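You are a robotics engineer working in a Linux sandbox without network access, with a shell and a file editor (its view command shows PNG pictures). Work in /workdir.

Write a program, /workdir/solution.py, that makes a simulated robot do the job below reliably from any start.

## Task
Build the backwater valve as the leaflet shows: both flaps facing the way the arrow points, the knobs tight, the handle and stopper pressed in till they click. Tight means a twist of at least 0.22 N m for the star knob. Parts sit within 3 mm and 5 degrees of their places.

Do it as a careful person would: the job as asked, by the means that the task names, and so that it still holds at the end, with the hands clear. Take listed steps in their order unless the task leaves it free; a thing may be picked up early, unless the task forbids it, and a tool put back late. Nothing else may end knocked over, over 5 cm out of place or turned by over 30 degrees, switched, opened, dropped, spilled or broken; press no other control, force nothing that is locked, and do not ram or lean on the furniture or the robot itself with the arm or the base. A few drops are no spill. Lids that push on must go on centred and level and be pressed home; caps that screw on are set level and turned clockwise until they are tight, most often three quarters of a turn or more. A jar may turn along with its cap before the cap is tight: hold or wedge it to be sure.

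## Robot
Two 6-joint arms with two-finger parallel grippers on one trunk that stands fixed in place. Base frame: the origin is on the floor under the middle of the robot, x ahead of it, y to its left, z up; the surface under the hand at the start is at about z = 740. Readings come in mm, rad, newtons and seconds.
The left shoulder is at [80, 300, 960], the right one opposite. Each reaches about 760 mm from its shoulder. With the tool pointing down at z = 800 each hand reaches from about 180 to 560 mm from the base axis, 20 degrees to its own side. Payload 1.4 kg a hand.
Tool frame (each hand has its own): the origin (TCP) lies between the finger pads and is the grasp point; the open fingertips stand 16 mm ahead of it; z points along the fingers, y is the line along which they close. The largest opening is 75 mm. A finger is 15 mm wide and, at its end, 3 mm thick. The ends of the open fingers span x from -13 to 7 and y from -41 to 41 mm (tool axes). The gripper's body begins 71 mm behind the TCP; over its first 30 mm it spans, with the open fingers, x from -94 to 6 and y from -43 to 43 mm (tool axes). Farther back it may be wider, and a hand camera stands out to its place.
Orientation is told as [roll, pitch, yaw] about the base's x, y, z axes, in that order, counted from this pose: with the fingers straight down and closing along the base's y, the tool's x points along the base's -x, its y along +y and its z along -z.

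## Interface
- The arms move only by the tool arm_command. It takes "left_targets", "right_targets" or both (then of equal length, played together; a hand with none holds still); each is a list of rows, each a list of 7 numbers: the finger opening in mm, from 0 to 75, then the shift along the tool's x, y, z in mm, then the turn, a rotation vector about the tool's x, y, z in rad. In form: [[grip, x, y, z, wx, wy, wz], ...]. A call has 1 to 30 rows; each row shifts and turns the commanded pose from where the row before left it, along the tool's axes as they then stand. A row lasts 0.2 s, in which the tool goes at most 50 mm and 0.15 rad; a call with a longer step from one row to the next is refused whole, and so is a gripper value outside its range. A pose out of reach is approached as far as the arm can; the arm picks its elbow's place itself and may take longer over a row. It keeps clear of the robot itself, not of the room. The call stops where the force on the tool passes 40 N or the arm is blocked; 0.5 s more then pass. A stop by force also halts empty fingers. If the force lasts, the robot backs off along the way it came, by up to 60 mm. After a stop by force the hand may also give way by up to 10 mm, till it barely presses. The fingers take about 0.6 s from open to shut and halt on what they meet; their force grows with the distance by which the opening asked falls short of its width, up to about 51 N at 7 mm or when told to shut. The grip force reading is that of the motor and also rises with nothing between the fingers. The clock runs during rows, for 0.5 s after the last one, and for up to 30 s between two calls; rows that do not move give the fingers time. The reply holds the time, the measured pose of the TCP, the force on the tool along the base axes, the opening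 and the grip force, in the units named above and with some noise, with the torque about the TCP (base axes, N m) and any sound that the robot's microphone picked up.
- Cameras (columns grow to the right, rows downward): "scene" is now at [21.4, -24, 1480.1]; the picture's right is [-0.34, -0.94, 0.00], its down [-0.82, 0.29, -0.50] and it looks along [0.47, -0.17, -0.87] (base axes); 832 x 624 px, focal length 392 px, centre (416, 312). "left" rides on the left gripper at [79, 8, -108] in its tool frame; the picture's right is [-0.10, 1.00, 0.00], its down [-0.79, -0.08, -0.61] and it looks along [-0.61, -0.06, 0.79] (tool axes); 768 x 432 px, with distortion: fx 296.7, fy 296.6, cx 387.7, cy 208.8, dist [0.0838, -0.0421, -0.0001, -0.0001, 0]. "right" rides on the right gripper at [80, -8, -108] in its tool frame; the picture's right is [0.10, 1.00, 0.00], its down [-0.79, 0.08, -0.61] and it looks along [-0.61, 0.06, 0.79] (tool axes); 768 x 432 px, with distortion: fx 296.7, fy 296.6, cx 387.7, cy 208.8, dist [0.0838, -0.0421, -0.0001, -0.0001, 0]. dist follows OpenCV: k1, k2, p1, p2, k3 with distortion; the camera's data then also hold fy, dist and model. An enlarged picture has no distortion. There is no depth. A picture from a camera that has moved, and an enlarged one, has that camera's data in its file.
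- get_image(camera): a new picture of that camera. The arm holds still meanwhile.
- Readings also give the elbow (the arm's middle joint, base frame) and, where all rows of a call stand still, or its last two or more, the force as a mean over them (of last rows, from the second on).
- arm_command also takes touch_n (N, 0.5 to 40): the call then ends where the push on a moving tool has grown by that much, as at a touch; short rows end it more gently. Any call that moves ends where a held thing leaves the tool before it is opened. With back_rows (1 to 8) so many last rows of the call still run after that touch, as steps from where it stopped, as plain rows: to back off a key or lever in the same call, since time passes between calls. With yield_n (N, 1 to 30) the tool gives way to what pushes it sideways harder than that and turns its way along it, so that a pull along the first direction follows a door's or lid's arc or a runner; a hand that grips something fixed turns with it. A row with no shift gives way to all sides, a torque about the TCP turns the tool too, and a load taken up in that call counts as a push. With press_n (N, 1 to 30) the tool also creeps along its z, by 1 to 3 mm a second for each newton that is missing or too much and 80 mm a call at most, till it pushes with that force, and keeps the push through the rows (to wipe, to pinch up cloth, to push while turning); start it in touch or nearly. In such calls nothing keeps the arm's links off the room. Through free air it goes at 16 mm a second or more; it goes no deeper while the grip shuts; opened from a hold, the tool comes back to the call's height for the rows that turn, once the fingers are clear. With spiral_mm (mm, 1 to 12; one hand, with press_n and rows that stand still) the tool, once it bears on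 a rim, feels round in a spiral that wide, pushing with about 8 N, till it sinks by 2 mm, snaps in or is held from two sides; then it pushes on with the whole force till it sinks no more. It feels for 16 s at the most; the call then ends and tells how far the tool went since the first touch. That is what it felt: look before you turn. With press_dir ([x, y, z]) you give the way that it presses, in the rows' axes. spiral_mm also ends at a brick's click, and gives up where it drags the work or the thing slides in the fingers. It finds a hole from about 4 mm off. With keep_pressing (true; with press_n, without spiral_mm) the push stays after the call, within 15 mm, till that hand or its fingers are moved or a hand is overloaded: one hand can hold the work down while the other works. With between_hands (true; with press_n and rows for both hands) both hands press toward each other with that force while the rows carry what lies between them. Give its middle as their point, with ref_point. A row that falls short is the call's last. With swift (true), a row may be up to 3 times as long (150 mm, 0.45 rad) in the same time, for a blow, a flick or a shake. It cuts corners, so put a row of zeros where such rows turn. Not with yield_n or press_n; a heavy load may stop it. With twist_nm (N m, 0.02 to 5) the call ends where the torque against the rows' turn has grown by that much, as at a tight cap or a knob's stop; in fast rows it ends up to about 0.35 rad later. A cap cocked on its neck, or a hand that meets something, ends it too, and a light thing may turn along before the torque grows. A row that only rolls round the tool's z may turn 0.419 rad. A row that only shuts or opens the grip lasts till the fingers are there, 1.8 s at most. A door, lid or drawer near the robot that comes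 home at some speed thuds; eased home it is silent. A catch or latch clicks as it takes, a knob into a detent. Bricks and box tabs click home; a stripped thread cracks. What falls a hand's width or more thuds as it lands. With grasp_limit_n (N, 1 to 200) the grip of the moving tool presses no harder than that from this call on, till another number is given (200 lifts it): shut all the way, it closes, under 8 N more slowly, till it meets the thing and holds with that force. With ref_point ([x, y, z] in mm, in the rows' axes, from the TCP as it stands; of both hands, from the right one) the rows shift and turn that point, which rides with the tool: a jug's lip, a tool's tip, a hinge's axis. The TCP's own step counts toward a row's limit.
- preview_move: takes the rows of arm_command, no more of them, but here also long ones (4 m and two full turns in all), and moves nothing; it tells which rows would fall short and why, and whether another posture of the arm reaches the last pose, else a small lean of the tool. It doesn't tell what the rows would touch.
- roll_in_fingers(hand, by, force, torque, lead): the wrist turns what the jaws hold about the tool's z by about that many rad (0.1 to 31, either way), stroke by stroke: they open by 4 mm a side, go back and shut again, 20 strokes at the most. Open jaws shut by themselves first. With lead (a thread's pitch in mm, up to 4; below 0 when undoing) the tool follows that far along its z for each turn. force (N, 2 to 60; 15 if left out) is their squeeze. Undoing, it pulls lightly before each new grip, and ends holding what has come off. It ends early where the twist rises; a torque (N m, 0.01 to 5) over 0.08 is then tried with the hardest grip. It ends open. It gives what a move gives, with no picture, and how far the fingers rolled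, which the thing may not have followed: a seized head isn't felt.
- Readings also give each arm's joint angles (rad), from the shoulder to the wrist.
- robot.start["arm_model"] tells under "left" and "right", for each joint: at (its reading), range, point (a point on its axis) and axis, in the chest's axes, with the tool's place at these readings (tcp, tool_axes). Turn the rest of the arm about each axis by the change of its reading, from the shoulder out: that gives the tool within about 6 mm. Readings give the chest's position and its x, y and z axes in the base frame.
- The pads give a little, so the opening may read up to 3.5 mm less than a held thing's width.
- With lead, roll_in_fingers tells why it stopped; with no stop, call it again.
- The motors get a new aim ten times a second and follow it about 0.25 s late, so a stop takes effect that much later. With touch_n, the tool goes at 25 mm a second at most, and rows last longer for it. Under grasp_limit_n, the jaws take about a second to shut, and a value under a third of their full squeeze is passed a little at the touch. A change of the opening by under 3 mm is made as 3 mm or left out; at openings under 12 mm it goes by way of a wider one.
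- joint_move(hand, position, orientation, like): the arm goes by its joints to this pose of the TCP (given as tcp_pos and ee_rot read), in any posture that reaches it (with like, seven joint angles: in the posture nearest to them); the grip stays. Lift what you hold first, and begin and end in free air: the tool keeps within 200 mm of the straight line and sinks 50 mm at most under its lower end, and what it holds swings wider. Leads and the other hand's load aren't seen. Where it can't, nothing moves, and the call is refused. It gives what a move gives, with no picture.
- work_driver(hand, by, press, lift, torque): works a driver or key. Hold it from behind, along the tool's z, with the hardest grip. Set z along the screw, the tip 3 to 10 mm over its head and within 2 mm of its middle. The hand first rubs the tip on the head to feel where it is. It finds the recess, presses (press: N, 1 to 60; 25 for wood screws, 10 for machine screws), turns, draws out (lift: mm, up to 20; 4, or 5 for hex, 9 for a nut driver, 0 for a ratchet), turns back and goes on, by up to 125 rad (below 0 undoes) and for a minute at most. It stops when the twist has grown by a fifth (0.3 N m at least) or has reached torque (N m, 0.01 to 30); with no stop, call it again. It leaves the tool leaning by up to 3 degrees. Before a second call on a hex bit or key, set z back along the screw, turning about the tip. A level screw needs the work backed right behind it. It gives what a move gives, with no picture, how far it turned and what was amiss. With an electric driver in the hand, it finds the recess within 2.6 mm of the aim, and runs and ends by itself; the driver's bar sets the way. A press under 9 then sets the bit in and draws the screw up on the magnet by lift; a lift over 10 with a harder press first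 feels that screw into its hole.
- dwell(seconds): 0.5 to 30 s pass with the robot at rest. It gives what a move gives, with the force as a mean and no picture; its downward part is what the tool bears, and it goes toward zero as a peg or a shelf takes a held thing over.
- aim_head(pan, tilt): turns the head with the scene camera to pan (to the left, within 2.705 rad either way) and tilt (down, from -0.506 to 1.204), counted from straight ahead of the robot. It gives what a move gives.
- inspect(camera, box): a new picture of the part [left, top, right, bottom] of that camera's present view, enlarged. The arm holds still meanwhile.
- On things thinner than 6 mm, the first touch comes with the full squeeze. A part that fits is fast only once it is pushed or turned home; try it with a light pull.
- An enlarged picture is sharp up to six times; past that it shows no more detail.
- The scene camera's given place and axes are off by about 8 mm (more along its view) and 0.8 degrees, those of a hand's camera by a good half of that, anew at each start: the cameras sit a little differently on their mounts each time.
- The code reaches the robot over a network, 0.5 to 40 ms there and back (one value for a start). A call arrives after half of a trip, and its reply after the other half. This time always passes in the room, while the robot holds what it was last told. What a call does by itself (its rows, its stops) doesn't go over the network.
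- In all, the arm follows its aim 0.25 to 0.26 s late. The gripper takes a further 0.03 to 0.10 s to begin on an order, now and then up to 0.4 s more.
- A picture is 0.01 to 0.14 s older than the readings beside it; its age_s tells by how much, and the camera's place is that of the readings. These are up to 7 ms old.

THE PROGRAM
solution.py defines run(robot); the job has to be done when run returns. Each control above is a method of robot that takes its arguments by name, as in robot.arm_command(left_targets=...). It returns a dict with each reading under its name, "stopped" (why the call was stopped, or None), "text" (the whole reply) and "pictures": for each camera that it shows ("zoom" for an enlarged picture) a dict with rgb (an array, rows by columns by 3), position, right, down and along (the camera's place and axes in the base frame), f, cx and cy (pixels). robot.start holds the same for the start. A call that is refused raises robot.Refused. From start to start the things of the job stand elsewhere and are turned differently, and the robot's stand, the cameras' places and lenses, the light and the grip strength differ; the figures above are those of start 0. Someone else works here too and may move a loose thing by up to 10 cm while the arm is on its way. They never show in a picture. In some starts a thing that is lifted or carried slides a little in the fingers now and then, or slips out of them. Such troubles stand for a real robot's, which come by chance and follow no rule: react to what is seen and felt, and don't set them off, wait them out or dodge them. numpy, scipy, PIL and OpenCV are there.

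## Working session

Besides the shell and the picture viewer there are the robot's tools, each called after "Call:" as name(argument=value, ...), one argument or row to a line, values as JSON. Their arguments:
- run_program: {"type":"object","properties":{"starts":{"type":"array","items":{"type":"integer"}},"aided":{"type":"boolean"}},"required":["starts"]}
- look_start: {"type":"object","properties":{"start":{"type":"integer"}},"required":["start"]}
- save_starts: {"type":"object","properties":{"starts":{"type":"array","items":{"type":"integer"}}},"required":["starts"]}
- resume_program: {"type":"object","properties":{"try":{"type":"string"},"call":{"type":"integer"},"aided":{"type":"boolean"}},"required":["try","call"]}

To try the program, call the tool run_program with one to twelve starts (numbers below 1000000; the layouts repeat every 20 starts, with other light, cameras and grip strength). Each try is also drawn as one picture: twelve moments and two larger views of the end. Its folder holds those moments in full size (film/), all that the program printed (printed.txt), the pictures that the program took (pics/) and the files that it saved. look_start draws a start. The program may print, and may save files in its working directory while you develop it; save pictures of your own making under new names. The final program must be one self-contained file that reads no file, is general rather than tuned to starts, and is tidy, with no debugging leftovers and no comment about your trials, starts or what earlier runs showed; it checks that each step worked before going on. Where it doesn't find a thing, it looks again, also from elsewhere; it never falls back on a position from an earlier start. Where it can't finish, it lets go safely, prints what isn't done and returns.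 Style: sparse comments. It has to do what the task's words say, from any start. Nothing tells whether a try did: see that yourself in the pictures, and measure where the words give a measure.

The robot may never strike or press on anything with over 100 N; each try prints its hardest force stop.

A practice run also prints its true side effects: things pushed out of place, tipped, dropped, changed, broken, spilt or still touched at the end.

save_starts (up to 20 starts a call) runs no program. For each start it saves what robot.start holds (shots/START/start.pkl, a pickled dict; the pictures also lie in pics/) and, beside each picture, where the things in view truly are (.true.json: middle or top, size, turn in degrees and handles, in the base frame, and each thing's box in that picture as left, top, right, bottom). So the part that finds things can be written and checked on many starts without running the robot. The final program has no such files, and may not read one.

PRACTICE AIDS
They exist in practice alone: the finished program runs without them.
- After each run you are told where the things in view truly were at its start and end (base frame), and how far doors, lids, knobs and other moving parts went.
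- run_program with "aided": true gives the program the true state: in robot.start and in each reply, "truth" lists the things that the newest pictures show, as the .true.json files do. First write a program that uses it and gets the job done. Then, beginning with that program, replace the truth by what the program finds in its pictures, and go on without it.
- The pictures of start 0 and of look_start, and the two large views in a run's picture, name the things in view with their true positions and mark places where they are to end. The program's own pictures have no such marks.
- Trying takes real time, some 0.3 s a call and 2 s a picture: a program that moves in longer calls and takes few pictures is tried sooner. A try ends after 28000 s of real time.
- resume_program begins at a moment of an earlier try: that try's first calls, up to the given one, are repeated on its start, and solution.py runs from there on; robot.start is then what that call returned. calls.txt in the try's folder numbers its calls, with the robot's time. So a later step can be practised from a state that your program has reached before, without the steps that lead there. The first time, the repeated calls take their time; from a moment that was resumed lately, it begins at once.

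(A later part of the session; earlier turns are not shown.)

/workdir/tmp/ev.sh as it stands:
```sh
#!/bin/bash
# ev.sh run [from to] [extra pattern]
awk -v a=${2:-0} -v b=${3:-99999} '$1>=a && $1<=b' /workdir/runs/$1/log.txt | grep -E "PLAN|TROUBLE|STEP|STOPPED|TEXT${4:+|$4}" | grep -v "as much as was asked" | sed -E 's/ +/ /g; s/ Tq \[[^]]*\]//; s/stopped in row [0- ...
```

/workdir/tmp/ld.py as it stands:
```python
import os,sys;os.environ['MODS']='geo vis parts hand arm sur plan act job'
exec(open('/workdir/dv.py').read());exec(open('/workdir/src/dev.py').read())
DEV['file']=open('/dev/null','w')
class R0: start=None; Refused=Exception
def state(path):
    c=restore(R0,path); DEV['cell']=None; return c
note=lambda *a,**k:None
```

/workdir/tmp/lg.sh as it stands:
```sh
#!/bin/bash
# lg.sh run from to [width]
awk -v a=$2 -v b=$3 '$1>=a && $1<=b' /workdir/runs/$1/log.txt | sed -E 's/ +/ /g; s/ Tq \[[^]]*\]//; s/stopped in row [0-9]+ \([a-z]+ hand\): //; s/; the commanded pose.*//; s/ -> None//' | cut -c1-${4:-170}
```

```bash
cd /workdir; awk '/STEP black/,0' runs/029_start31/log.txt | sed -E 's/ +/ /g; s/ Tq \[[^]]*\]//' | cut -c1-200 | head -48
```

```text
 115 238s === STEP black gate
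 115 238s locate black gate <25.0,-0.0,-132.0 y-0 t0> [0.7 0.7 6. 0.02 0.02 0.01]
 115 238s scan scene (leaflet lid gasket black gate knob 1 knob 2 knob 3 knob 4)
 116 238s review . (leaflet lid gasket black gate knob 1 knob 2 knob 3 knob 4)
 116 238s ~ review LEAFLET sup 0.67 n 156 moved [-8.9 1.9 0.5 -0.3 0.2 1. ]
 116 238s ~ review LID sup 0.75 n 219 moved [-0.2 0.6 -0. -0.1 0. -0. ]
 116 238s ~ review GASKET sup 0.81 n 261 moved [-0.2 -0. -0.5 -0.1 -0. -0.1]
 116 238s ~ review GATE sup 0.69 n 112 moved [-3.2 -0.3 -0.4 0. 0. -0.1]
 116 238s ~ review KNOB sup 0.89 n 29 moved [-0.5 0.3 -0. -0. -0. 0.1]
 116 238s ~ review KNOB sup 0.87 n 26 moved [-0.3 0.4 -0. -0. 0. 0.4]
 116 238s ~ review KNOB sup 0.90 n 28 moved [-0.4 0.2 -0. -0. 0. -0. ]
 116 238s ~ review KNOB sup 0.88 n 28 moved [-0.5 -0.3 -0. -0. 0. -0.2]
 116 238s ~ review HANDLE sup 0.79 n 44 moved [ 0.6 -0.9 0. 0. 0. 0.3]
 116 238s ~ review STOPPER sup 0.65 n 41 moved [ 0.2 1.6 -0.1 0. -0. -0.1]
 116 238s ~ review BLOCK sup 0.73 n 69 moved [ 0.2 0.1 -0. -0. -0. -0.7]
 116 238s search (lid gasket steel gate black gate knob 1 knob 2 knob 3 knob 4)
 116 238s `locate -> black gate 
 116 238s put black gate ((0.00 (<25.0,-0.0,22.0 y-0 t0> <25.0,-0.0,8.0 y-0 t0> <25.0,-0.0,-132.0 y-0 t0>)) (0.26 (<25.0,-0.0,22.0 y-0 t0> <25.0,-0.0,8.0 y-0 t0> <25.0,-0.0,-121.5 y-0 t0>)) (0.53 (<25
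 116 238s PLAN black gate 6.4 cpu 2.5: (take left w44([-6,0,125] 68)) (pass <16.4,-231.8,65.3 y-141 t47> right w6([0,41,97] 90)) (pass <25.1,-52.6,239.9 y-88 t80> left w14([0,9,118] 60)) put <25.0,-0.
 116 238s take black gate left w44([-6,0,125] 68)
 116 238s grab black gate left w44([-6,0,125] 68)
 117 242s L fingers 58.00 -> None | at [-534.1 -418.5 195.4] lag [-1. -0.1 0.2] open 58.3 F [-0. -0. 0.] 
 118 249s L travel <-302.2,148.8,38.5 y-70 t110> -> None | at [-300.7 147.9 37.2] lag [-0.9 -1.6 -1.3] open 58.3 F [-2. -0. 1.] 
 119 249s ~ spot GATE sup 0.75 n 344 moved [-2.1 -1.6 2.2 0.5 -1.3 -0.6]
 119 249s spot left black gate (8 8 2.50 0.01 0.01 0.10) -> <-317.7,192.4,-138.3 y-70 t4> 
 120 251s L glide <-307.1,164.1,12.0 y-71 t108> 60 touch_n=14 -> None | at [-305.9 164.1 9.3] lag [-0. -1.2 -2.7] open 58.3 F [-4. -0. 0.] 
 121 252s L settle <-307.1,164.1,12.0 y-71 t108> 1.20 -> 0.83 | at [-306.8 164.2 10.4] lag [ 0. -0.1 -0.8] open 58.3 F [3. 0. 0.] 
 122 252s ~ spot GATE sup 0.71 n 408 moved [-0.6 2.9 0.8 0.2 -0.6 0.2]
 122 252s spot left black gate (8 8 2.50 0.01 0.01 0.10) -> <-320.9,192.4,-137.5 y-70 t5> 
 123 254s L glide <-314.7,176.4,-7.8 y-71 t108> 25 touch_n=14 -> None | at [-313.5 174.4 -6.6] lag [-2. -1.2 1.2] open 58.3 F [-2. -0. 0.] 
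 125 256s L settle <-314.7,176.4,-7.8 y-71 t108> 1.20 -> 1.12 | at [-315.3 177.3 -7.9] lag [ 0.5 0.3 -0. ] open 58.3 F [-2. 0. 0.] 
 126 257s L fingers 0 -> None | at [-315.8 177.4 -7.5] lag [0.6 0.8 0.4] open 43.1 F [-1. -0. 1.] 
 126 257s clasp left black gate w44([-6,0,125] 68) -> None | at [-315.8 177.4 -7.5] lag [0.6 0.8 0.4] open 43.1 F [-1. -0. 1.] 
 126 257s `grab -> True 
 127 259s L glide <-315.8,177.4,42.5 y-71 t108> 50 -> None | at [-317. 174.4 34.2] lag [-3.1 1.1 -8.4] open 43.1 F [ 0. -0. -2.] 
 128 260s L settle <-315.8,177.4,42.5 y-71 t108> 4 tries=2 -> 1.27 | at [-315. 178.2 43.9] lag [ 0.4 -0.4 0.7] open 43.1 F [-3. 0. -1.] 
 129 260s ~ regard GATE sup 0.66 n 409 moved [ 0.5 0.8 -1.2 -0.6 1.1 -0.1]
 129 260s ~ regard GATE sup 0.67 n 410 moved [ 0.6 0.8 -1.2 -0.6 1.1 -0.1]
 129 260s PLAN black gate 6.4 cpu 1.7: (pass <16.4,-231.8,65.3 y-141 t47> right w6([0,41,97] 90)) (pass <25.1,-52.6,239.9 y-88 t80> left w14([0,9,118] 60)) put <25.0,-0.0,-132.0 y-0 t0>
 129 260s hand_over left <16.4,-231.8,65.3 y-141 t47> right w6([0,41,97] 90)
 130 265s STOPPED stopped in row 10 (left hand): the held thing left the tool; the commanded pose is now the measured one
 130 265s TEXT heard: thud
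 130 265s TEXT stopped in row 10 (left hand): the held thing left the tool; the commanded pose is now the measured one
 130 265s TROUBLE in travel : the black gate slipped out of the fingers
 130 265s TROUBLE in hand_over : the black gate slipped out of the fingers
 130 265s TROUBLE in put : the black gate slipped out of the fingers
 130 265s recover
 130 265s clear_off left
```

```bash
cd /workdir; for r in $(grep -l "left the tool" runs/0*/log.txt); do echo == $r; grep -E "clasp|left the tool|heard: thud|travel|TROUBLE" $r | grep -B3 "STOPPED.*left the tool" | sed -E 's/ +/ /g; s/ Tq \[[^]]*\]//; s/; the commanded.*//' | cut -c1-150; done; grep -c "slipped" runs/02[0-9]*/log.txt | grep -v ":0"
```

```text
== runs/019_start4/log.txt
 362 639s TROUBLE in clear_off : the right arm was stopped on its way: stopped in row 2 (left hand): the force on the tool passed its limit at 40 N (t
 364 647s L travel [ 1.2 -0.3 1.7 1.2 0. 0. ] -> None | at [-285.4 -82.3 174.5] lag [ 1.9 0.1 -9. ] open 58.1 F [0. 1. 1.] 
 366 654s R travel [-1.2 -0.3 1.7 1.2 0. 0. ] -> None | at [ 445.4 -835.9 188.5] lag [ 1.1 3.4 -2.1] open 4.9 F [ 0. -0. 0.] 
 367 659s STOPPED stopped in row 15 (right hand): the held thing left the tool
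== runs/025_start18/log.txt
 183 402s R travel [-1.2 -0.3 1.7 1.2 0. 0. ] -> None | at [ 458.2 -427.9 201.1] lag [-1.2 -1.5 1.5] open 15.6 F [ 0. -0. 0.] 
 188 415s R travel <-223.4,-89.7,-68.4 y-72 t135> -> None | at [-226.9 -94.1 -65.1] lag [-4.4 3.5 3.3] open 40.3 F [0. 0. 0.] 
 194 423s clasp right gasket w28([96,0,1] 45) -> None | at [-232. -65.3 -121. ] lag [0.6 0.3 0.1] open 27.0 F [-2. -2. 0.] 
 195 424s STOPPED stopped in row 4 (right hand): the held thing left the tool
== runs/026_start18/log.txt
 188 421s R travel <-210.7,-127.6,-68.3 y-72 t135> -> None | at [-213.8 -128.7 -65.7] lag [-1.1 3.1 2.7] open 40.3 F [ 0. -0. 0.] 
 194 428s clasp right gasket w28([96,-40,1] 45) -> None | at [-217.5 -103.3 -120.8] lag [-0.2 -0. 0.6] open 27.0 F [-0. -1. -0.] 
 195 429s STOPPED stopped in row 4 (right hand): the held thing left the tool
--
 300 654s R travel [-1.2 -0.3 1.7 1.2 0. 0. ] -> None | at [ 459. -427.4 201.1] lag [-0.8 -2.2 1.6] open 60.4 F [ 1. -0. 1.] 
 305 662s R travel <406.2,-95.7,-63.0 y-78 t165> -> None | at [407.4 -95. -62.2] lag [ 0.7 -1.1 0.8] open 50.5 F [-3. 1. -0.] 
 311 668s clasp right lid w36([-64,0,14] 15) -> None | at [ 405.1 -89.7 -122.1] lag [-0.4 -0.6 -0.2] open 35.3 F [ 0. -1. 1.] 
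 315 674s STOPPED stopped in row 10 (right hand): the held thing left the tool
== runs/029_start25/log.txt
 875 1595s L travel [ 1.2 -0.3 1.7 1.2 0. 0. ] -> None | at [-579.7 -415. 194.8] lag [3.1 1.7 0.7] open 54.1 F [-0. 1. 1.] 
 880 1606s R travel <-94.4,-218.6,-67.3 y-120 t165> -> None | at [ -95.4 -220.2 -63.8] lag [-1.7 1.1 3.6] open 50.4 F [-0. -0. 1.] 
 886 1612s clasp right knob 4 w37([-2,-2,10] 15) -> None | at [ -90.7 -213. -127.1] lag [-0.3 0.2 -0.9] open 36.3 F [ 1. -0. 2.] 
 889 1619s STOPPED stopped in row 19 (right hand): the held thing left the tool
--
1099 2072s R travel <344.8,-193.3,-90.0 y-23 t166> -> None | at [ 343.9 -193.2 -89.4] lag [0.1 0.9 0.6] open 55.1 F [ 0. 0. -0.] 
1107 2082s R travel <328.2,-185.7,-69.8 y-23 t158> -> None | at [ 329.3 -185.6 -69.3] lag [ 0.2 -1.1 0.6] open 69.2 F [ 0. -0. 0.] 
1112 2088s clasp right handle w56([0,-3,47] 75) -> None | at [ 339.2 -191.7 -125.8] lag [ 0.1 -0.3 -0. ] open 55.1 F [1. 0. 0.] 
1115 2092s STOPPED stopped in row 7 (right hand): the held thing left the tool
== runs/029_start31/log.txt
 114 238s R travel [-1.2 -0.3 1.7 1.2 0. 0. ] -> None | at [ 552.2 -423.1 194.1] lag [-2. 0.7 -2.6] open 16.7 F [-1. -1. -0.] 
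 118 249s L travel <-302.2,148.8,38.5 y-70 t110> -> None | at [-300.7 147.9 37.2] lag [-0.9 -1.6 -1.3] open 58.3 F [-2. -0. 1.] 
 126 257s clasp left black gate w44([-6,0,125] 68) -> None | at [-315.8 177.4 -7.5] lag [0.6 0.8 0.4] open 43.1 F [-1. -0. 1.] 
 130 265s STOPPED stopped in row 10 (left hand): the held thing left the tool
runs/025_start14/log.txt:3
runs/025_start18/log.txt:3
runs/026_start18/log.txt:6
runs/029_start25/log.txt:4
runs/029_start31/log.txt:3
runs/029_start32/log.txt:2
```

```bash
cd /workdir; tmp/ev.sh 029_start25 500 1200 'spot|way ' | grep -v "~ spot" | cut -c1-190 | head -90
```

```text
 540 949s STOPPED the torque grew by the amount asked
 543 952s STOPPED the torque grew by the amount asked
 550 972s === STEP knob 2
 551 972s PLAN knob 2 0.4: (take right w37([1,0,12] 45)) put <97.0,77.0,18.0 y48 t0>
 554 978s spot right knob 2 (8 8 2.50 0.01 0.01 0.10) -> <444.7,-178.5,-149.1 y-47 t1> 
 556 980s spot right knob 2 (8 8 2.50 0.01 0.01 0.10) -> <445.9,-179.8,-149.1 y-48 t1> 
 560 986s PLAN knob 2 0.4: put <97.0,77.0,18.0 y48 t0>
 705 1258s STOPPED the torque grew by the amount asked
 713 1269s STOPPED the torque grew by the amount asked
 720 1287s === STEP knob 3
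 721 1287s PLAN knob 3 0.1: (take left w37([-2,-1,10] 23)) put <-97.0,-77.0,18.0 y36 t0>
 725 1300s spot left knob 3 (8 8 2.50 0.01 0.01 0.10) -> <26.5,-185.6,-148.1 y-31 t1> 
 728 1303s spot left knob 3 (8 8 2.50 0.01 0.01 0.10) -> <28.1,-187.5,-147.9 y-32 t1> 
 732 1308s PLAN knob 3 0.1: put <-97.0,-77.0,18.0 y36 t0>
 867 1575s STOPPED the torque grew by the amount asked
 870 1578s STOPPED the torque grew by the amount asked
 876 1595s === STEP knob 4
 877 1595s PLAN knob 4 0.1: (take right w37([-2,-2,10] 15)) put <97.0,-77.0,18.0 y108 t0>
 881 1606s spot right knob 4 (8 8 2.50 0.01 0.01 0.10) -> <-88.3,-206.9,-149.6 y42 t1> 
 884 1609s spot right knob 4 (8 8 2.50 0.01 0.01 0.10) -> <-88.1,-206.9,-149.5 y42 t1> 
 888 1614s PLAN knob 4 0.1: put <97.0,-77.0,18.0 y108 t0>
 889 1619s STOPPED the held thing left the tool
 889 1619s TEXT heard: thud
 889 1619s TEXT the held thing left the tool
 889 1619s TROUBLE in travel : the knob 4 slipped out of the fingers
 889 1619s TROUBLE in put : the knob 4 slipped out of the fingers
 893 1626s ~ way KNOB sup 0.86 n 227 share [1. 0.8] <13.0,-206.2,-125.1 y-5 t180>
 893 1626s PLAN knob 4 4.6: (take left w18([0,0,4] 150)) (pass <-56.9,-174.6,230.5 y74 t89> right w37([1,-3,10] 15)) put <97.0,-77.0,18.0 y36 t0>
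 897 1646s spot left knob 4 (8 8 2.50 0.01 0.01 0.10) -> <15.8,-209.1,-122.6 y-5 t180> 
 899 1649s spot left knob 4 (8 8 2.50 0.01 0.01 0.10) -> <15.8,-209.4,-122.7 y-5 t179> 
 903 1654s PLAN knob 4 4.6: (pass <-56.9,-174.6,230.5 y74 t89> right w37([1,-3,10] 15)) put <97.0,-77.0,18.0 y36 t0>
 909 1680s spot right knob 4 (5 5 5 0.02 0.02 0.02) -> <-58.2,-173.1,230.7 y73 t90> 
 912 1683s spot right knob 4 (5 5 5 0.02 0.02 0.02) -> <-56.2,-175.4,231.0 y72 t88> 
 920 1697s PLAN knob 4 0.1: put <97.0,-77.0,18.0 y72 t0>
1054 1960s STOPPED the torque grew by the amount asked
1057 1964s STOPPED the torque grew by the amount asked
1063 1979s === STEP handle
1064 1979s PLAN handle 0.0: (take right w56([0,3,42] 38)) put <58.9,0.3,-5.9 y-0 t0>
1067 1987s spot right handle (8 8 2.50 0.01 0.01 0.10) 
1067 1987s TROUBLE in grab : the handle is not where it was
1067 1987s TROUBLE in take : the handle is not where it was
1067 1987s TROUBLE in put : the handle is not where it was
1070 1994s ~ way HANDLE sup 0.73 n 227 share [1. 0.84] <142.1,-221.7,-149.9 y-117 t0>
1070 1994s PLAN handle 0.0: (take right w56([0,-3,42] 38)) put <58.9,0.3,-5.9 y180 t0>
1073 2002s spot right handle (8 8 2.50 0.01 0.01 0.10) 
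1073 2002s TROUBLE in grab : the handle is not where it was
1073 2002s TROUBLE in take : the handle is not where it was
1073 2002s TROUBLE in put : the handle is not where it was
1076 2009s ~ way HANDLE sup 0.73 n 227 share [1. 0.84] <142.1,-221.6,-149.9 y-117 t0>
1076 2009s PLAN handle 0.0: (take right w56([0,-3,42] 38)) put <58.9,0.3,-5.9 y180 t0>
1079 2018s spot right handle (8 8 2.50 0.01 0.01 0.10) 
1079 2018s TROUBLE in grab : the handle is not where it was
1079 2018s TROUBLE in take : the handle is not where it was
1079 2018s TROUBLE in put : the handle is not where it was
1082 2024s ~ way HANDLE sup 0.73 n 227 share [1. 0.84] <142.1,-221.8,-149.9 y-117 t0>
1082 2024s PLAN handle 0.0: (take right w56([0,-3,42] 38)) put <58.9,0.3,-5.9 y180 t0>
1085 2033s spot right handle (8 8 2.50 0.01 0.01 0.10) 
1085 2033s TROUBLE in grab : the handle is not where it was
1085 2033s TROUBLE in take : the handle is not where it was
1085 2033s TROUBLE in put : the handle is not where it was
1088 2039s ~ way HANDLE sup 0.69 n 238 share [1. 0.71] <194.2,-228.7,-133.7 y-117 t98>
1088 2039s PLAN handle 3.5: (take right w56([0,0,48] 112)) (lay <318.6,-183.0,-133.7 y86 t98>) (take right w56([0,-3,47] 75)) put <58.9,0.3,-5.9 y180 t0>
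1091 2054s spot right handle (8 8 2.50 0.01 0.01 0.10) -> <194.4,-231.2,-133.8 y-117 t98> 
1094 2057s spot right handle (8 8 2.50 0.01 0.01 0.10) -> <193.8,-231.1,-133.5 y-117 t99> 
1098 2062s PLAN handle 3.5: (lay <384.9,-210.6,-133.7 y-113 t98>) (take right w56([0,-3,47] 75)) put <58.9,0.3,-5.9 y180 t0>
1105 2078s spot right handle (8 8 2.50 0.01 0.01 0.10) -> <386.0,-210.5,-133.2 y-113 t97> 
1105 2078s PLAN handle 0.5: (take right w56([0,-3,47] 75)) put <58.9,0.3,-5.9 y180 t0>
1108 2082s spot right handle (8 8 2.50 0.01 0.01 0.10) -> <384.9,-211.2,-129.4 y-113 t97> 
1110 2084s spot right handle (8 8 2.50 0.01 0.01 0.10) -> <386.4,-211.7,-129.9 y-113 t97> 
1114 2089s PLAN handle 0.5: put <58.9,0.3,-5.9 y180 t0>
1115 2092s STOPPED the held thing left the tool
1115 2092s TEXT the held thing left the tool
1115 2092s TROUBLE in travel : the handle slipped out of the fingers
1115 2092s TROUBLE in put : the handle slipped out of the fingers
1119 2099s ~ way HANDLE sup 0.66 n 139 share [0.7 0.7] <293.6,-151.3,-149.9 y-94 t0>
1119 2099s PLAN handle 0.1: (take right w56([0,-3,42] 38)) put <58.9,0.3,-5.9 y180 t0>
1123 2110s spot right handle (8 8 2.50 0.01 0.01 0.10) 
1123 2110s TROUBLE in grab : the handle is not where it was
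1123 2110s TROUBLE in take : the handle is not where it was
1123 2110s TROUBLE in put : the handle is not where it was
```

```bash
cd /workdir; cat tmp/crop.py; ls runs/029_start25/n*HANDLE* | tr '\n' ' '; python3 tmp/crop.py 3 380 runs/029_start25/n1070_way_HANDLE.pkl runs/029_start25/n1088_way_HANDLE.pkl runs/029_start25/n1119_way_HANDLE.pkl; sed -n '/^def handle_shape/,/^$/p' src/parts.py; sed -n '/^def fit_edges/,/^def edge_score/p' src/vis.py;  sed -n '/    def share/,/    def floor/p' src/vis.py
```

```text
# crop.py out cols px files(n*.pkl): crops round the fit, enlarged, with the overlay
exec(open('/workdir/tmp/ld.py').read())
def crop(d,shape=None,T=None,px=400):
    v=d['view'];shape=shape or d['shape'];T=d['fit'].T if T is None else T
    uv=v.project(apply(T,np.concatenate(shape.corners)));c=(uv.min(0)+uv.max(0))/2;h=np.ptp(uv,axis=0).max()*0.6;s=px/2/h
    M=np.array([[s,0,px/2-s*c[0]],[0,s,px/2-s*c[1]]]);im=cv2.warpAffine(v.rgb,M,(px,px),flags=cv2.INTER_CUBIC)
    for p in v.edges_of(shape,T,max(1,6/s))[1]:
        x,y=np.round(M@[*p,1]).astype(int)
        if 0<=x<px-1 and 0<=y<px-1: im[y:y+2,x:x+2]=(0,255,0)
    return im
def sheet(ims,cols,out='/workdir/tmp/a.jpg'):
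    ims=ims+[ims[0]*0]*(-len(ims)%cols);Image.fromarray(np.vstack([np.hstack(ims[i:i+cols]) for i in range(0,len(ims),cols)])).save(out,quality=92)
if sys.argv[0].endswith('crop.py'):
    sheet([crop(noted(f),px=int(sys.argv[2])) for f in sys.argv[3:]],int(sys.argv[1]))
runs/029_start25/n0019_way_HANDLE.pkl runs/029_start25/n0062_review_HANDLE.pkl runs/029_start25/n0135_review_HANDLE.pkl runs/029_start25/n0195_review_HANDLE.pkl runs/029_start25/n0230_review_HANDLE.pkl runs/029_start25/n0272_review_HANDLE.pkl runs/029_start25/n0551_review_HANDLE.pkl runs/029_start25/n0721_review_HANDLE.pkl runs/029_start25/n0877_review_HANDLE.pkl runs/029_start25/n0892_review_HANDLE.pkl runs/029_start25/n1064_review_HANDLE.pkl runs/029_start25/n1067_spot_HANDLE.pkl runs/029_start25/n1070_way_HANDLE.pkl runs/029_start25/n1073_spot_HANDLE.pkl runs/029_start25/n1076_way_HANDLE.pkl runs/029_start25/n1079_spot_HANDLE.pkl runs/029_start25/n1082_way_HANDLE.pkl runs/029_start25/n1085_spot_HANDLE.pkl runs/029_start25/n1088_way_HANDLE.pkl runs/029_start25/n1091_spot_HANDLE.pkl runs/029_start25/n1094_spot_HANDLE.pkl runs/029_start25/n1098_regard_HANDLE.pkl runs/029_start25/n1100_regard_HANDLE.pkl runs/029_start25/n1105_spot_HANDLE.pkl runs/029_start25/n1108_spot_HANDLE.pkl runs/029_start25/n1110_spot_HANDLE.pkl runs/029_start25/n1114_regard_HANDLE.pkl runs/029_start25/n1119_way_HANDLE.pkl runs/029_start25/n1123_spot_HANDLE.pkl def handle_shape():
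    """Origin at the end of the shaft, the bar along x."""
    s = Shape().drum(0, 0, 4, 0, 1.5, rings=(), sides=False).drum(0, 0, 5.5, 1.5, 31, rings=(0,)).drum(0, 0, 11, 31, 39, rings=(0,))
    return s.rounded((-27.6, -8, 39), (27.6, 8, 57.6), 3.6)

def fit_edges(shape, T, views, loose, reach=12, centre=None, prior=None, spacing=5.0):
    """Moves the shape till its edges lie on those in the views; loose is how far it may be off from the prior."""
    centre = T[:3, 3].copy() if centre is None else centre
    prior = T if prior is None else prior
    stiff, anchor = stiffness(loose), apply(inv(T), centre)
    for width in [r for r in (40, 28, 18, 12, 8, 5, 3) if r <= reach] + [3]:
        found = []
        for view in views:
            P, uv, normal = view.edges_of(shape, T, spacing)
            if len(P):
                g = view.contrast(uv, normal, width + 1)
                a, b, c = g[:, :-2], g[:, 1:-1], g[:, 2:]
                score = np.where((b >= a) & (b > c), strength(b) * np.sqrt(b / (g.max(1, keepdims=True) + 1e-6)), 0)
                at = np.arange(-width, width + 1) + np.clip(0.5 * (a - c) / np.minimum(a - 2 * b + c, -1e-6), -0.5, 0.5)
                found.append((view, P, normal, (uv * normal).sum(1)[:, None] + at, score))
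        if sum(len(f[1]) for f in found) < 12:
            return Fit(T)
        for sigma in width * vec(0.7, 0.5, 0.35, 0.25):
            centre = apply(T, anchor)
            info, pull, good = np.zeros((6, 6)), np.zeros(6), []
            for view, P, normal, at, score in found:
                W = apply(T, P)
                off = at - (view.project(W) * normal).sum(1)[:, None]
                like = score * np.exp(-0.5 * (off / sigma) ** 2)
                w = like / (like.sum(1, keepdims=True) + 0.1) / (4 * sigma * sigma + view.doubt(W))
                J = jacobian(view, W, normal, centre)
                info += J.T @ (J * w.sum(1)[:, None])
                pull += J.T @ (w * off).sum(1)
                good.append((score * np.exp(-0.5 * (off / 1.5) ** 2)).max(1))
            T = twisted(T, np.linalg.solve(info + stiff, pull + stiff @ twist_between(T, prior, centre)), centre)
    good = np.concatenate(good)
    return Fit(T, float(good.mean()), len(good), info, centre)


def edge_score(maps, u, v, normal):
    def share(self, shape, T, colour):
        """How much of the shape is in sight, and how much of that has this colour."""
        W = apply(T, shape.cloud)
        seen = self.sees(W)
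        u, v = self.project(W[seen]).round().astype(int).T
        return seen.mean(), cv2.dilate(self.colour(colour).astype(np.uint8), np.ones((5, 5)))[v, u].sum() / max(len(u), 1)

    def floor(self, z):
```

View /workdir/tmp/a.jpg

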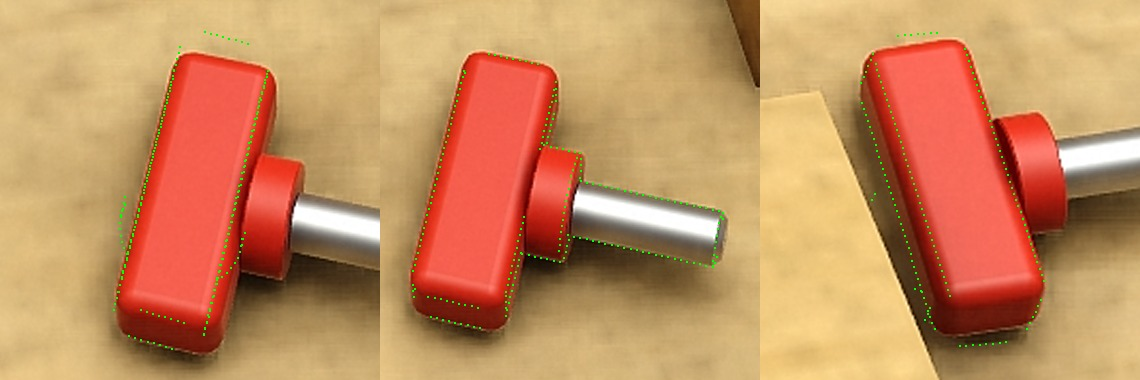

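```bash
cd /workdir; python3 tmp/crop.py 4 330 runs/029_start25/n{1105_spot,1108_spot,1110_spot,1114_regard}_HANDLE.pkl; tmp/lg.sh 029_start25 1105 1115 190 | cut -c1-170
```

```text
1105 2078s ~ spot HANDLE sup 0.68 n 185 moved [ 0.1 -1.1 0.8 0.8 -0.3 -0.1]
1105 2078s spot right handle (8 8 2.50 0.01 0.01 0.10) -> <386.0,-210.5,-133.2 y-113 t97> 
1105 2078s PLAN handle 0.5 cpu 0.1: (take right w56([0,-3,47] 75)) put <58.9,0.3,-5.9 y180 t0>
1105 2078s take handle right w56([0,-3,47] 75)
1105 2078s grab handle right w56([0,-3,47] 75)
1106 2079s R fingers 68 | at [ 349.4 -195.5 -77.4] lag [ 0. 0.5 -0.6] open 69.2 F [ 1. 0. -1.] 
1107 2082s R travel <328.2,-185.7,-69.8 y-23 t158> | at [ 329.3 -185.6 -69.3] lag [ 0.2 -1.1 0.6] open 69.2 F [ 0. -0. 0.] 
1108 2082s ~ spot HANDLE sup 0.60 n 212 moved [-0.9 1.2 3.8 -0.2 0. 0.5]
1108 2082s spot right handle (8 8 2.50 0.01 0.01 0.10) -> <384.9,-211.2,-129.4 y-113 t97> 
1109 2084s R glide <333.1,-189.5,-100.5 y-23 t158> 60 touch_n=14 | at [ 333.1 -189.9 -100.2] lag [-0.4 -0. 0.4] open 69.2 F [-0. -0. 1.] 
1109 2084s R settle <333.1,-189.5,-100.5 y-23 t158> 1.20 -> 0.54 | at [ 333.1 -189.9 -100.2] lag [-0.2 -0. 0.2] open 69.2 F [-0. -0. 1.] 
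1110 2084s ~ spot HANDLE sup 0.62 n 211 moved [-0.4 -1.6 -0.6 -0.1 0.1 -0.3]
1110 2084s spot right handle (8 8 2.50 0.01 0.01 0.10) -> <386.4,-211.7,-129.9 y-113 t97> 
1111 2086s R glide <339.2,-191.6,-125.7 y-23 t158> 25 touch_n=14 | at [ 338.6 -191.9 -126. ] lag [-0.2 0.6 -0.2] open 69.2 F [0. 0. 1.] 
1111 2086s R settle <339.2,-191.6,-125.7 y-23 t158> 1.20 -> 0.72 | at [ 338.6 -191.9 -126. ] lag [-0.1 0.3 -0.1] open 69.2 F [0. 0. 1.] 
1112 2088s R fingers 0 | at [ 339.2 -191.7 -125.8] lag [ 0.1 -0.3 -0. ] open 55.1 F [1. 0. 0.] 
1112 2088s clasp right handle w56([0,-3,47] 75) | at [ 339.2 -191.7 -125.8] lag [ 0.1 -0.3 -0. ] open 55.1 F [1. 0. 0.] 
1112 2088s `grab -> True 
1113 2089s R glide <339.2,-191.7,-90.8 y-23 t158> 50 | at [ 339.8 -191.6 -91.7] lag [ 0.1 -0.7 -0.9] open 55.1 F [ 0. 0. -1.] 
1113 2089s R settle <339.2,-191.7,-90.8 y-23 t158> 4 tries=2 -> 0.79 | at [ 339.8 -191.6 -91.7] lag [ 0. -0.3 -0.4] open 55.1 F [ 0. 0. -1.] 
1114 2089s ~ regard HANDLE sup 0.77 n 187 moved [-0. -0.2 -0.5 0.5 -0.1 -0.2]
1114 2089s ~ regard HANDLE sup 0.78 n 187 moved [-0. -0.2 -0.5 0.5 -0.2 -0.2]
1114 2089s PLAN handle 0.5 cpu 0.0: put <58.9,0.3,-5.9 y180 t0>
1115 2092s STOPPED the held thing left the tool
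1115 2092s TEXT the held thing left the tool
1115 2092s TROUBLE in travel : the handle slipped out of the fingers
1115 2092s TROUBLE in put : the handle slipped out of the fingers
1115 2092s recover
1115 2092s clear_off left
1115 2092s clear_off right
```

View /workdir/tmp/a.jpg

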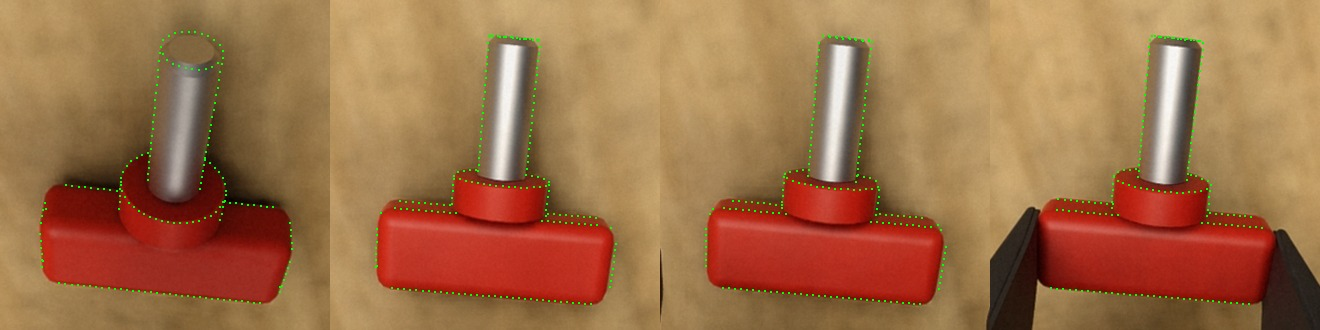

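```bash
cd /workdir; n=$(grep -m1 "passed its limit" runs/029_start0/log.txt | awk '{print $1}'); tmp/lg.sh 029_start0 $((n-16)) $((n+12)) 175 | grep -v "~ re\|~ set_by\|^ *[0-9]* *[0-9]*s *\[" | cut -c1-175 | head -60
```

```text
 263 504s R settle <-4.0,1.4,58.8 y-90 t143> 0.60 [..] 8 -> 1.33 | at [-4.3 2.2 59.3] lag [0.4 0.1 0.2] open 15.8 F [ 1. 0. -4.] 
 263 504s lower right <0.0,0.0,3.0 y0 t0> 4
 264 505s R glide <-4.0,1.4,53.3 y-90 t143> 20 touch_n=14 | at [-4.5 1.1 54.2] lag [-0.3 0.5 0.8] open 15.8 F [-0. 0. -2.] 
 265 506s R glide <-4.0,1.4,44.6 y-90 t143> 20 touch_n=14 | at [-4.6 1.3 45.1] lag [-0.1 0.6 0.5] open 15.8 F [ 0. 0. -3.] 
 266 507s R glide <-4.0,1.4,36.8 y-90 t143> 20 touch_n=14 | at [-4.4 1.8 37.6] lag [0.4 0.4 0.7] open 15.8 F [ 1. 0. -3.] 
 266 507s `lower -> True 
 266 507s gauge right [..] left
 268 507s ~ gauge LID sup 0.76 n 532 moved [ 1.8 -1.3 -4.1 1.3 0.1 -0.1]
 269 507s ~ gauge LID sup 0.79 n 565 moved [-0.4 0.7 2.8 -1.1 -0.1 0.1]
 269 507s `gauge <1.2,1.1,3.0 y0 t0> lead [[-96.1, 77.9, 3.0], [97.9, 78.4, 2.1], [-95.6, -76.1, 3.8], [98.4, -75.6, 2.9]] true [471.0, -341.0, 912.0] y-90.0 t0 
 269 507s `put -> (right (<0.0,0.0,42.0 y0 t0> <0.0,0.0,25.0 y0 t0> <0.0,0.0,3.0 y0 t0>)) cpu 8.1
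 270 509s R fingers 26.30 | at [-2.3 6.9 39.5] lag [4.4 0.1 3.7] open 26.9 F [ 1. -0. -0.] 
 270 509s leave right
 271 511s R glide <-2.2,-9.5,86.7 y-90 t142> | at [-2.1 -7. 87.9] lag [ 2.3 -0. 1.4] open 26.9 F [-0. 0. 0.] 
 273 520s L travel [ 1.2 -0.3 1.7 1.2 0. 0. ] | at [-882.1 -314.5 194.8] lag [2.5 0.7 0. ] open 64.1 F [-0. 0. 0.] 
 274 523s R travel [-1.2 -0.3 1.7 1.2 0. 0. ] | at [ 189.7 -305.3 182.8] lag [-0.3 -0.9 -1.8] open 26.9 F [ 0. 0. -0.] 
 274 523s examine lid <0.0,0.0,3.0 y0 t0> [1.5 1.5 6. 0.02 0.02 0.01]
 275 523s ~ examine LID sup 0.80 n 1458 moved [ 0.7 -0.8 0. -0.1 -0. 0.2]
 275 523s `examine -> True 
 275 523s === CHECKPOINT lid done real 606s cpu 94s pics 100 rss 299 MB
 275 523s === STEP knob 1
 275 523s locate knob 1 <-97.0,77.0,15.0 y0 t0> [1.5 1.5 6. 0.01 0.01 0.3 ]
 275 523s scan scene (leaflet knob 1 knob 2 knob 3 knob 4 handle stopper block)
 276 523s review . (leaflet knob 1 knob 2 knob 3 knob 4 handle stopper block)
 276 523s search (lid gasket steel gate black gate knob 1 knob 2 knob 3 knob 4)
 276 523s `locate -> knob 1 
 276 523s put knob 1 ((0.00 (<-97.0,77.0,40.0 y0 t0> <-97.0,77.0,24.0 y0 t0> <-97.0,77.0,18.0 y0 t0> <-97.0,77.0,11.0 y0 t0> <-97.0,77.0,11.0 y-9 t0> <-97.0,77.0,11.0 y-18 t0>
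 276 523s PLAN knob 1 0.6 cpu 3.4: (take right w37([0,-1,12] 38)) put <-97.0,77.0,18.0 y0 t0>
 276 523s take knob 1 right w37([0,-1,12] 38)
 276 523s grab knob 1 right w37([0,-1,12] 38)
 277 530s R fingers 51.33 | at [ 189.8 -305.2 182.8] lag [-0.2 -1. -1.8] open 51.8 F [ 0. -1. -0.] 
 279 539s STOPPED the force on the tool passed its limit at 52 N (the readings are from after the stop)
 279 539s TROUBLE in travel : the right arm was stopped on its way: the force on the tool passed its limit at 52 N (the readings are from after the stop)
 279 539s TROUBLE in grab : the right arm was stopped on its way: the force on the tool passed its limit at 52 N (the readings are from after the stop)
 279 539s TROUBLE in take : the right arm was stopped on its way: the force on the tool passed its limit at 52 N (the readings are from after the stop)
 279 539s TROUBLE in put : the right arm was stopped on its way: the force on the tool passed its limit at 52 N (the readings are from after the stop)
 279 539s recover
 279 539s clear_off left
 279 539s clear_off right
 280 540s STOPPED the force on the tool passed its limit at 40 N (the readings are from after the stop)
 280 540s R glide <-58.6,177.1,-15.6 y-22 t135> 40 -> the force on the tool passed its limit at 40 N (the reading | at [-61.8 168.4 -39.1] lag [0. 0. 0.] open 51.8 F [ 3. -1. 
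 281 542s STOPPED the force on the tool passed its limit at 40 N (the readings are from after the stop)
 281 542s R glide <-50.2,163.8,-17.4 y-25 t136> 40 -> the force on the tool passed its limit at 40 N (the reading | at [-57. 172.3 -25.9] lag [0. 0. 0.] open 51.8 F [ 3. 0. -1
 282 544s STOPPED the force on the tool passed its limit at 40 N (the readings are from after the stop)
 282 544s R glide <-44.8,167.3,-4.7 y-24 t133> 40 -> the force on the tool passed its limit at 40 N (the reading | at [-52.2 168.8 -16.1] lag [0. 0. 0.] open 51.8 F [-3. 1. -3
 283 545s R glide <-39.3,163.7,4.8 y-23 t130> 40 | at [-39. 160.7 6.5] lag [ 2.2 -1.2 9. ] open 51.8 F [-3. 1. -0.] 
 284 546s R glide <-26.2,155.6,27.4 y-21 t131> 40 | at [-28.1 148.8 23.8] lag [-0.6 0.6 3.8] open 51.8 F [-10. 3. -4.] 
 286 554s R travel [-1.2 -0.3 1.7 1.2 0. 0. ] | at [ 187.8 -306.2 188.9] lag [-1.3 1.1 4.3] open 51.8 F [ 0. 0. -1.] 
 286 554s clear_off left
 286 554s clear_off right
 286 554s locate knob 1 <-97.0,77.0,15.0 y0 t0> [1.5 1.5 6. 0.01 0.01 0.3 ]
 286 554s scan scene (leaflet knob 1 knob 2 knob 3 knob 4 handle stopper block)
 287 554s review . (leaflet knob 1 knob 2 knob 3 knob 4 handle stopper block)
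 287 554s search (lid gasket steel gate black gate knob 1 knob 2 knob 3 knob 4)
 287 554s `locate -> knob 1 
 287 554s put knob 1 ((0.00 (<-97.0,77.0,40.0 y0 t0> <-97.0,77.0,24.0 y0 t0> <-97.0,77.0,18.0 y0 t0> <-97.0,77.0,11.0 y0 t0> <-97.0,77.0,11.0 y-9 t0> <-97.0,77.0,11.0 y-18 t0>
 287 554s PLAN knob 1 0.7 cpu 2.9: (take right w38([0,0,12] 45)) put <-97.0,77.0,18.0 y96 t0>
 287 554s take knob 1 right w38([0,0,12] 45)
 287 554s grab knob 1 right w38([0,0,12] 45)
 288 559s R fingers 51.77 | at [ 187.8 -306.2 189. ] lag [0. 0. 0.1] open 51.8 F [ 0. 0. -0.] 
```

```bash
cd /workdir; wc -l src/*.py; ls runs | tail -20
```

```text
   339 src/act.py
   382 src/arm.py
   165 src/dev.py
    53 src/dev0.py
   183 src/geo.py
    58 src/hand.py
   417 src/job.py
   149 src/parts.py
   290 src/plan.py
   314 src/sur.py
   428 src/vis.py
  2778 total
025_start18
025_start3
025_start4
025_start6
025_start8
025_start9
026_start18
027_start0
027_start1
027_start14
027_start3
027_start8
027_start9
028_start8
029_start0
029_start25
029_start30
029_start31
029_start32
029_start33
```

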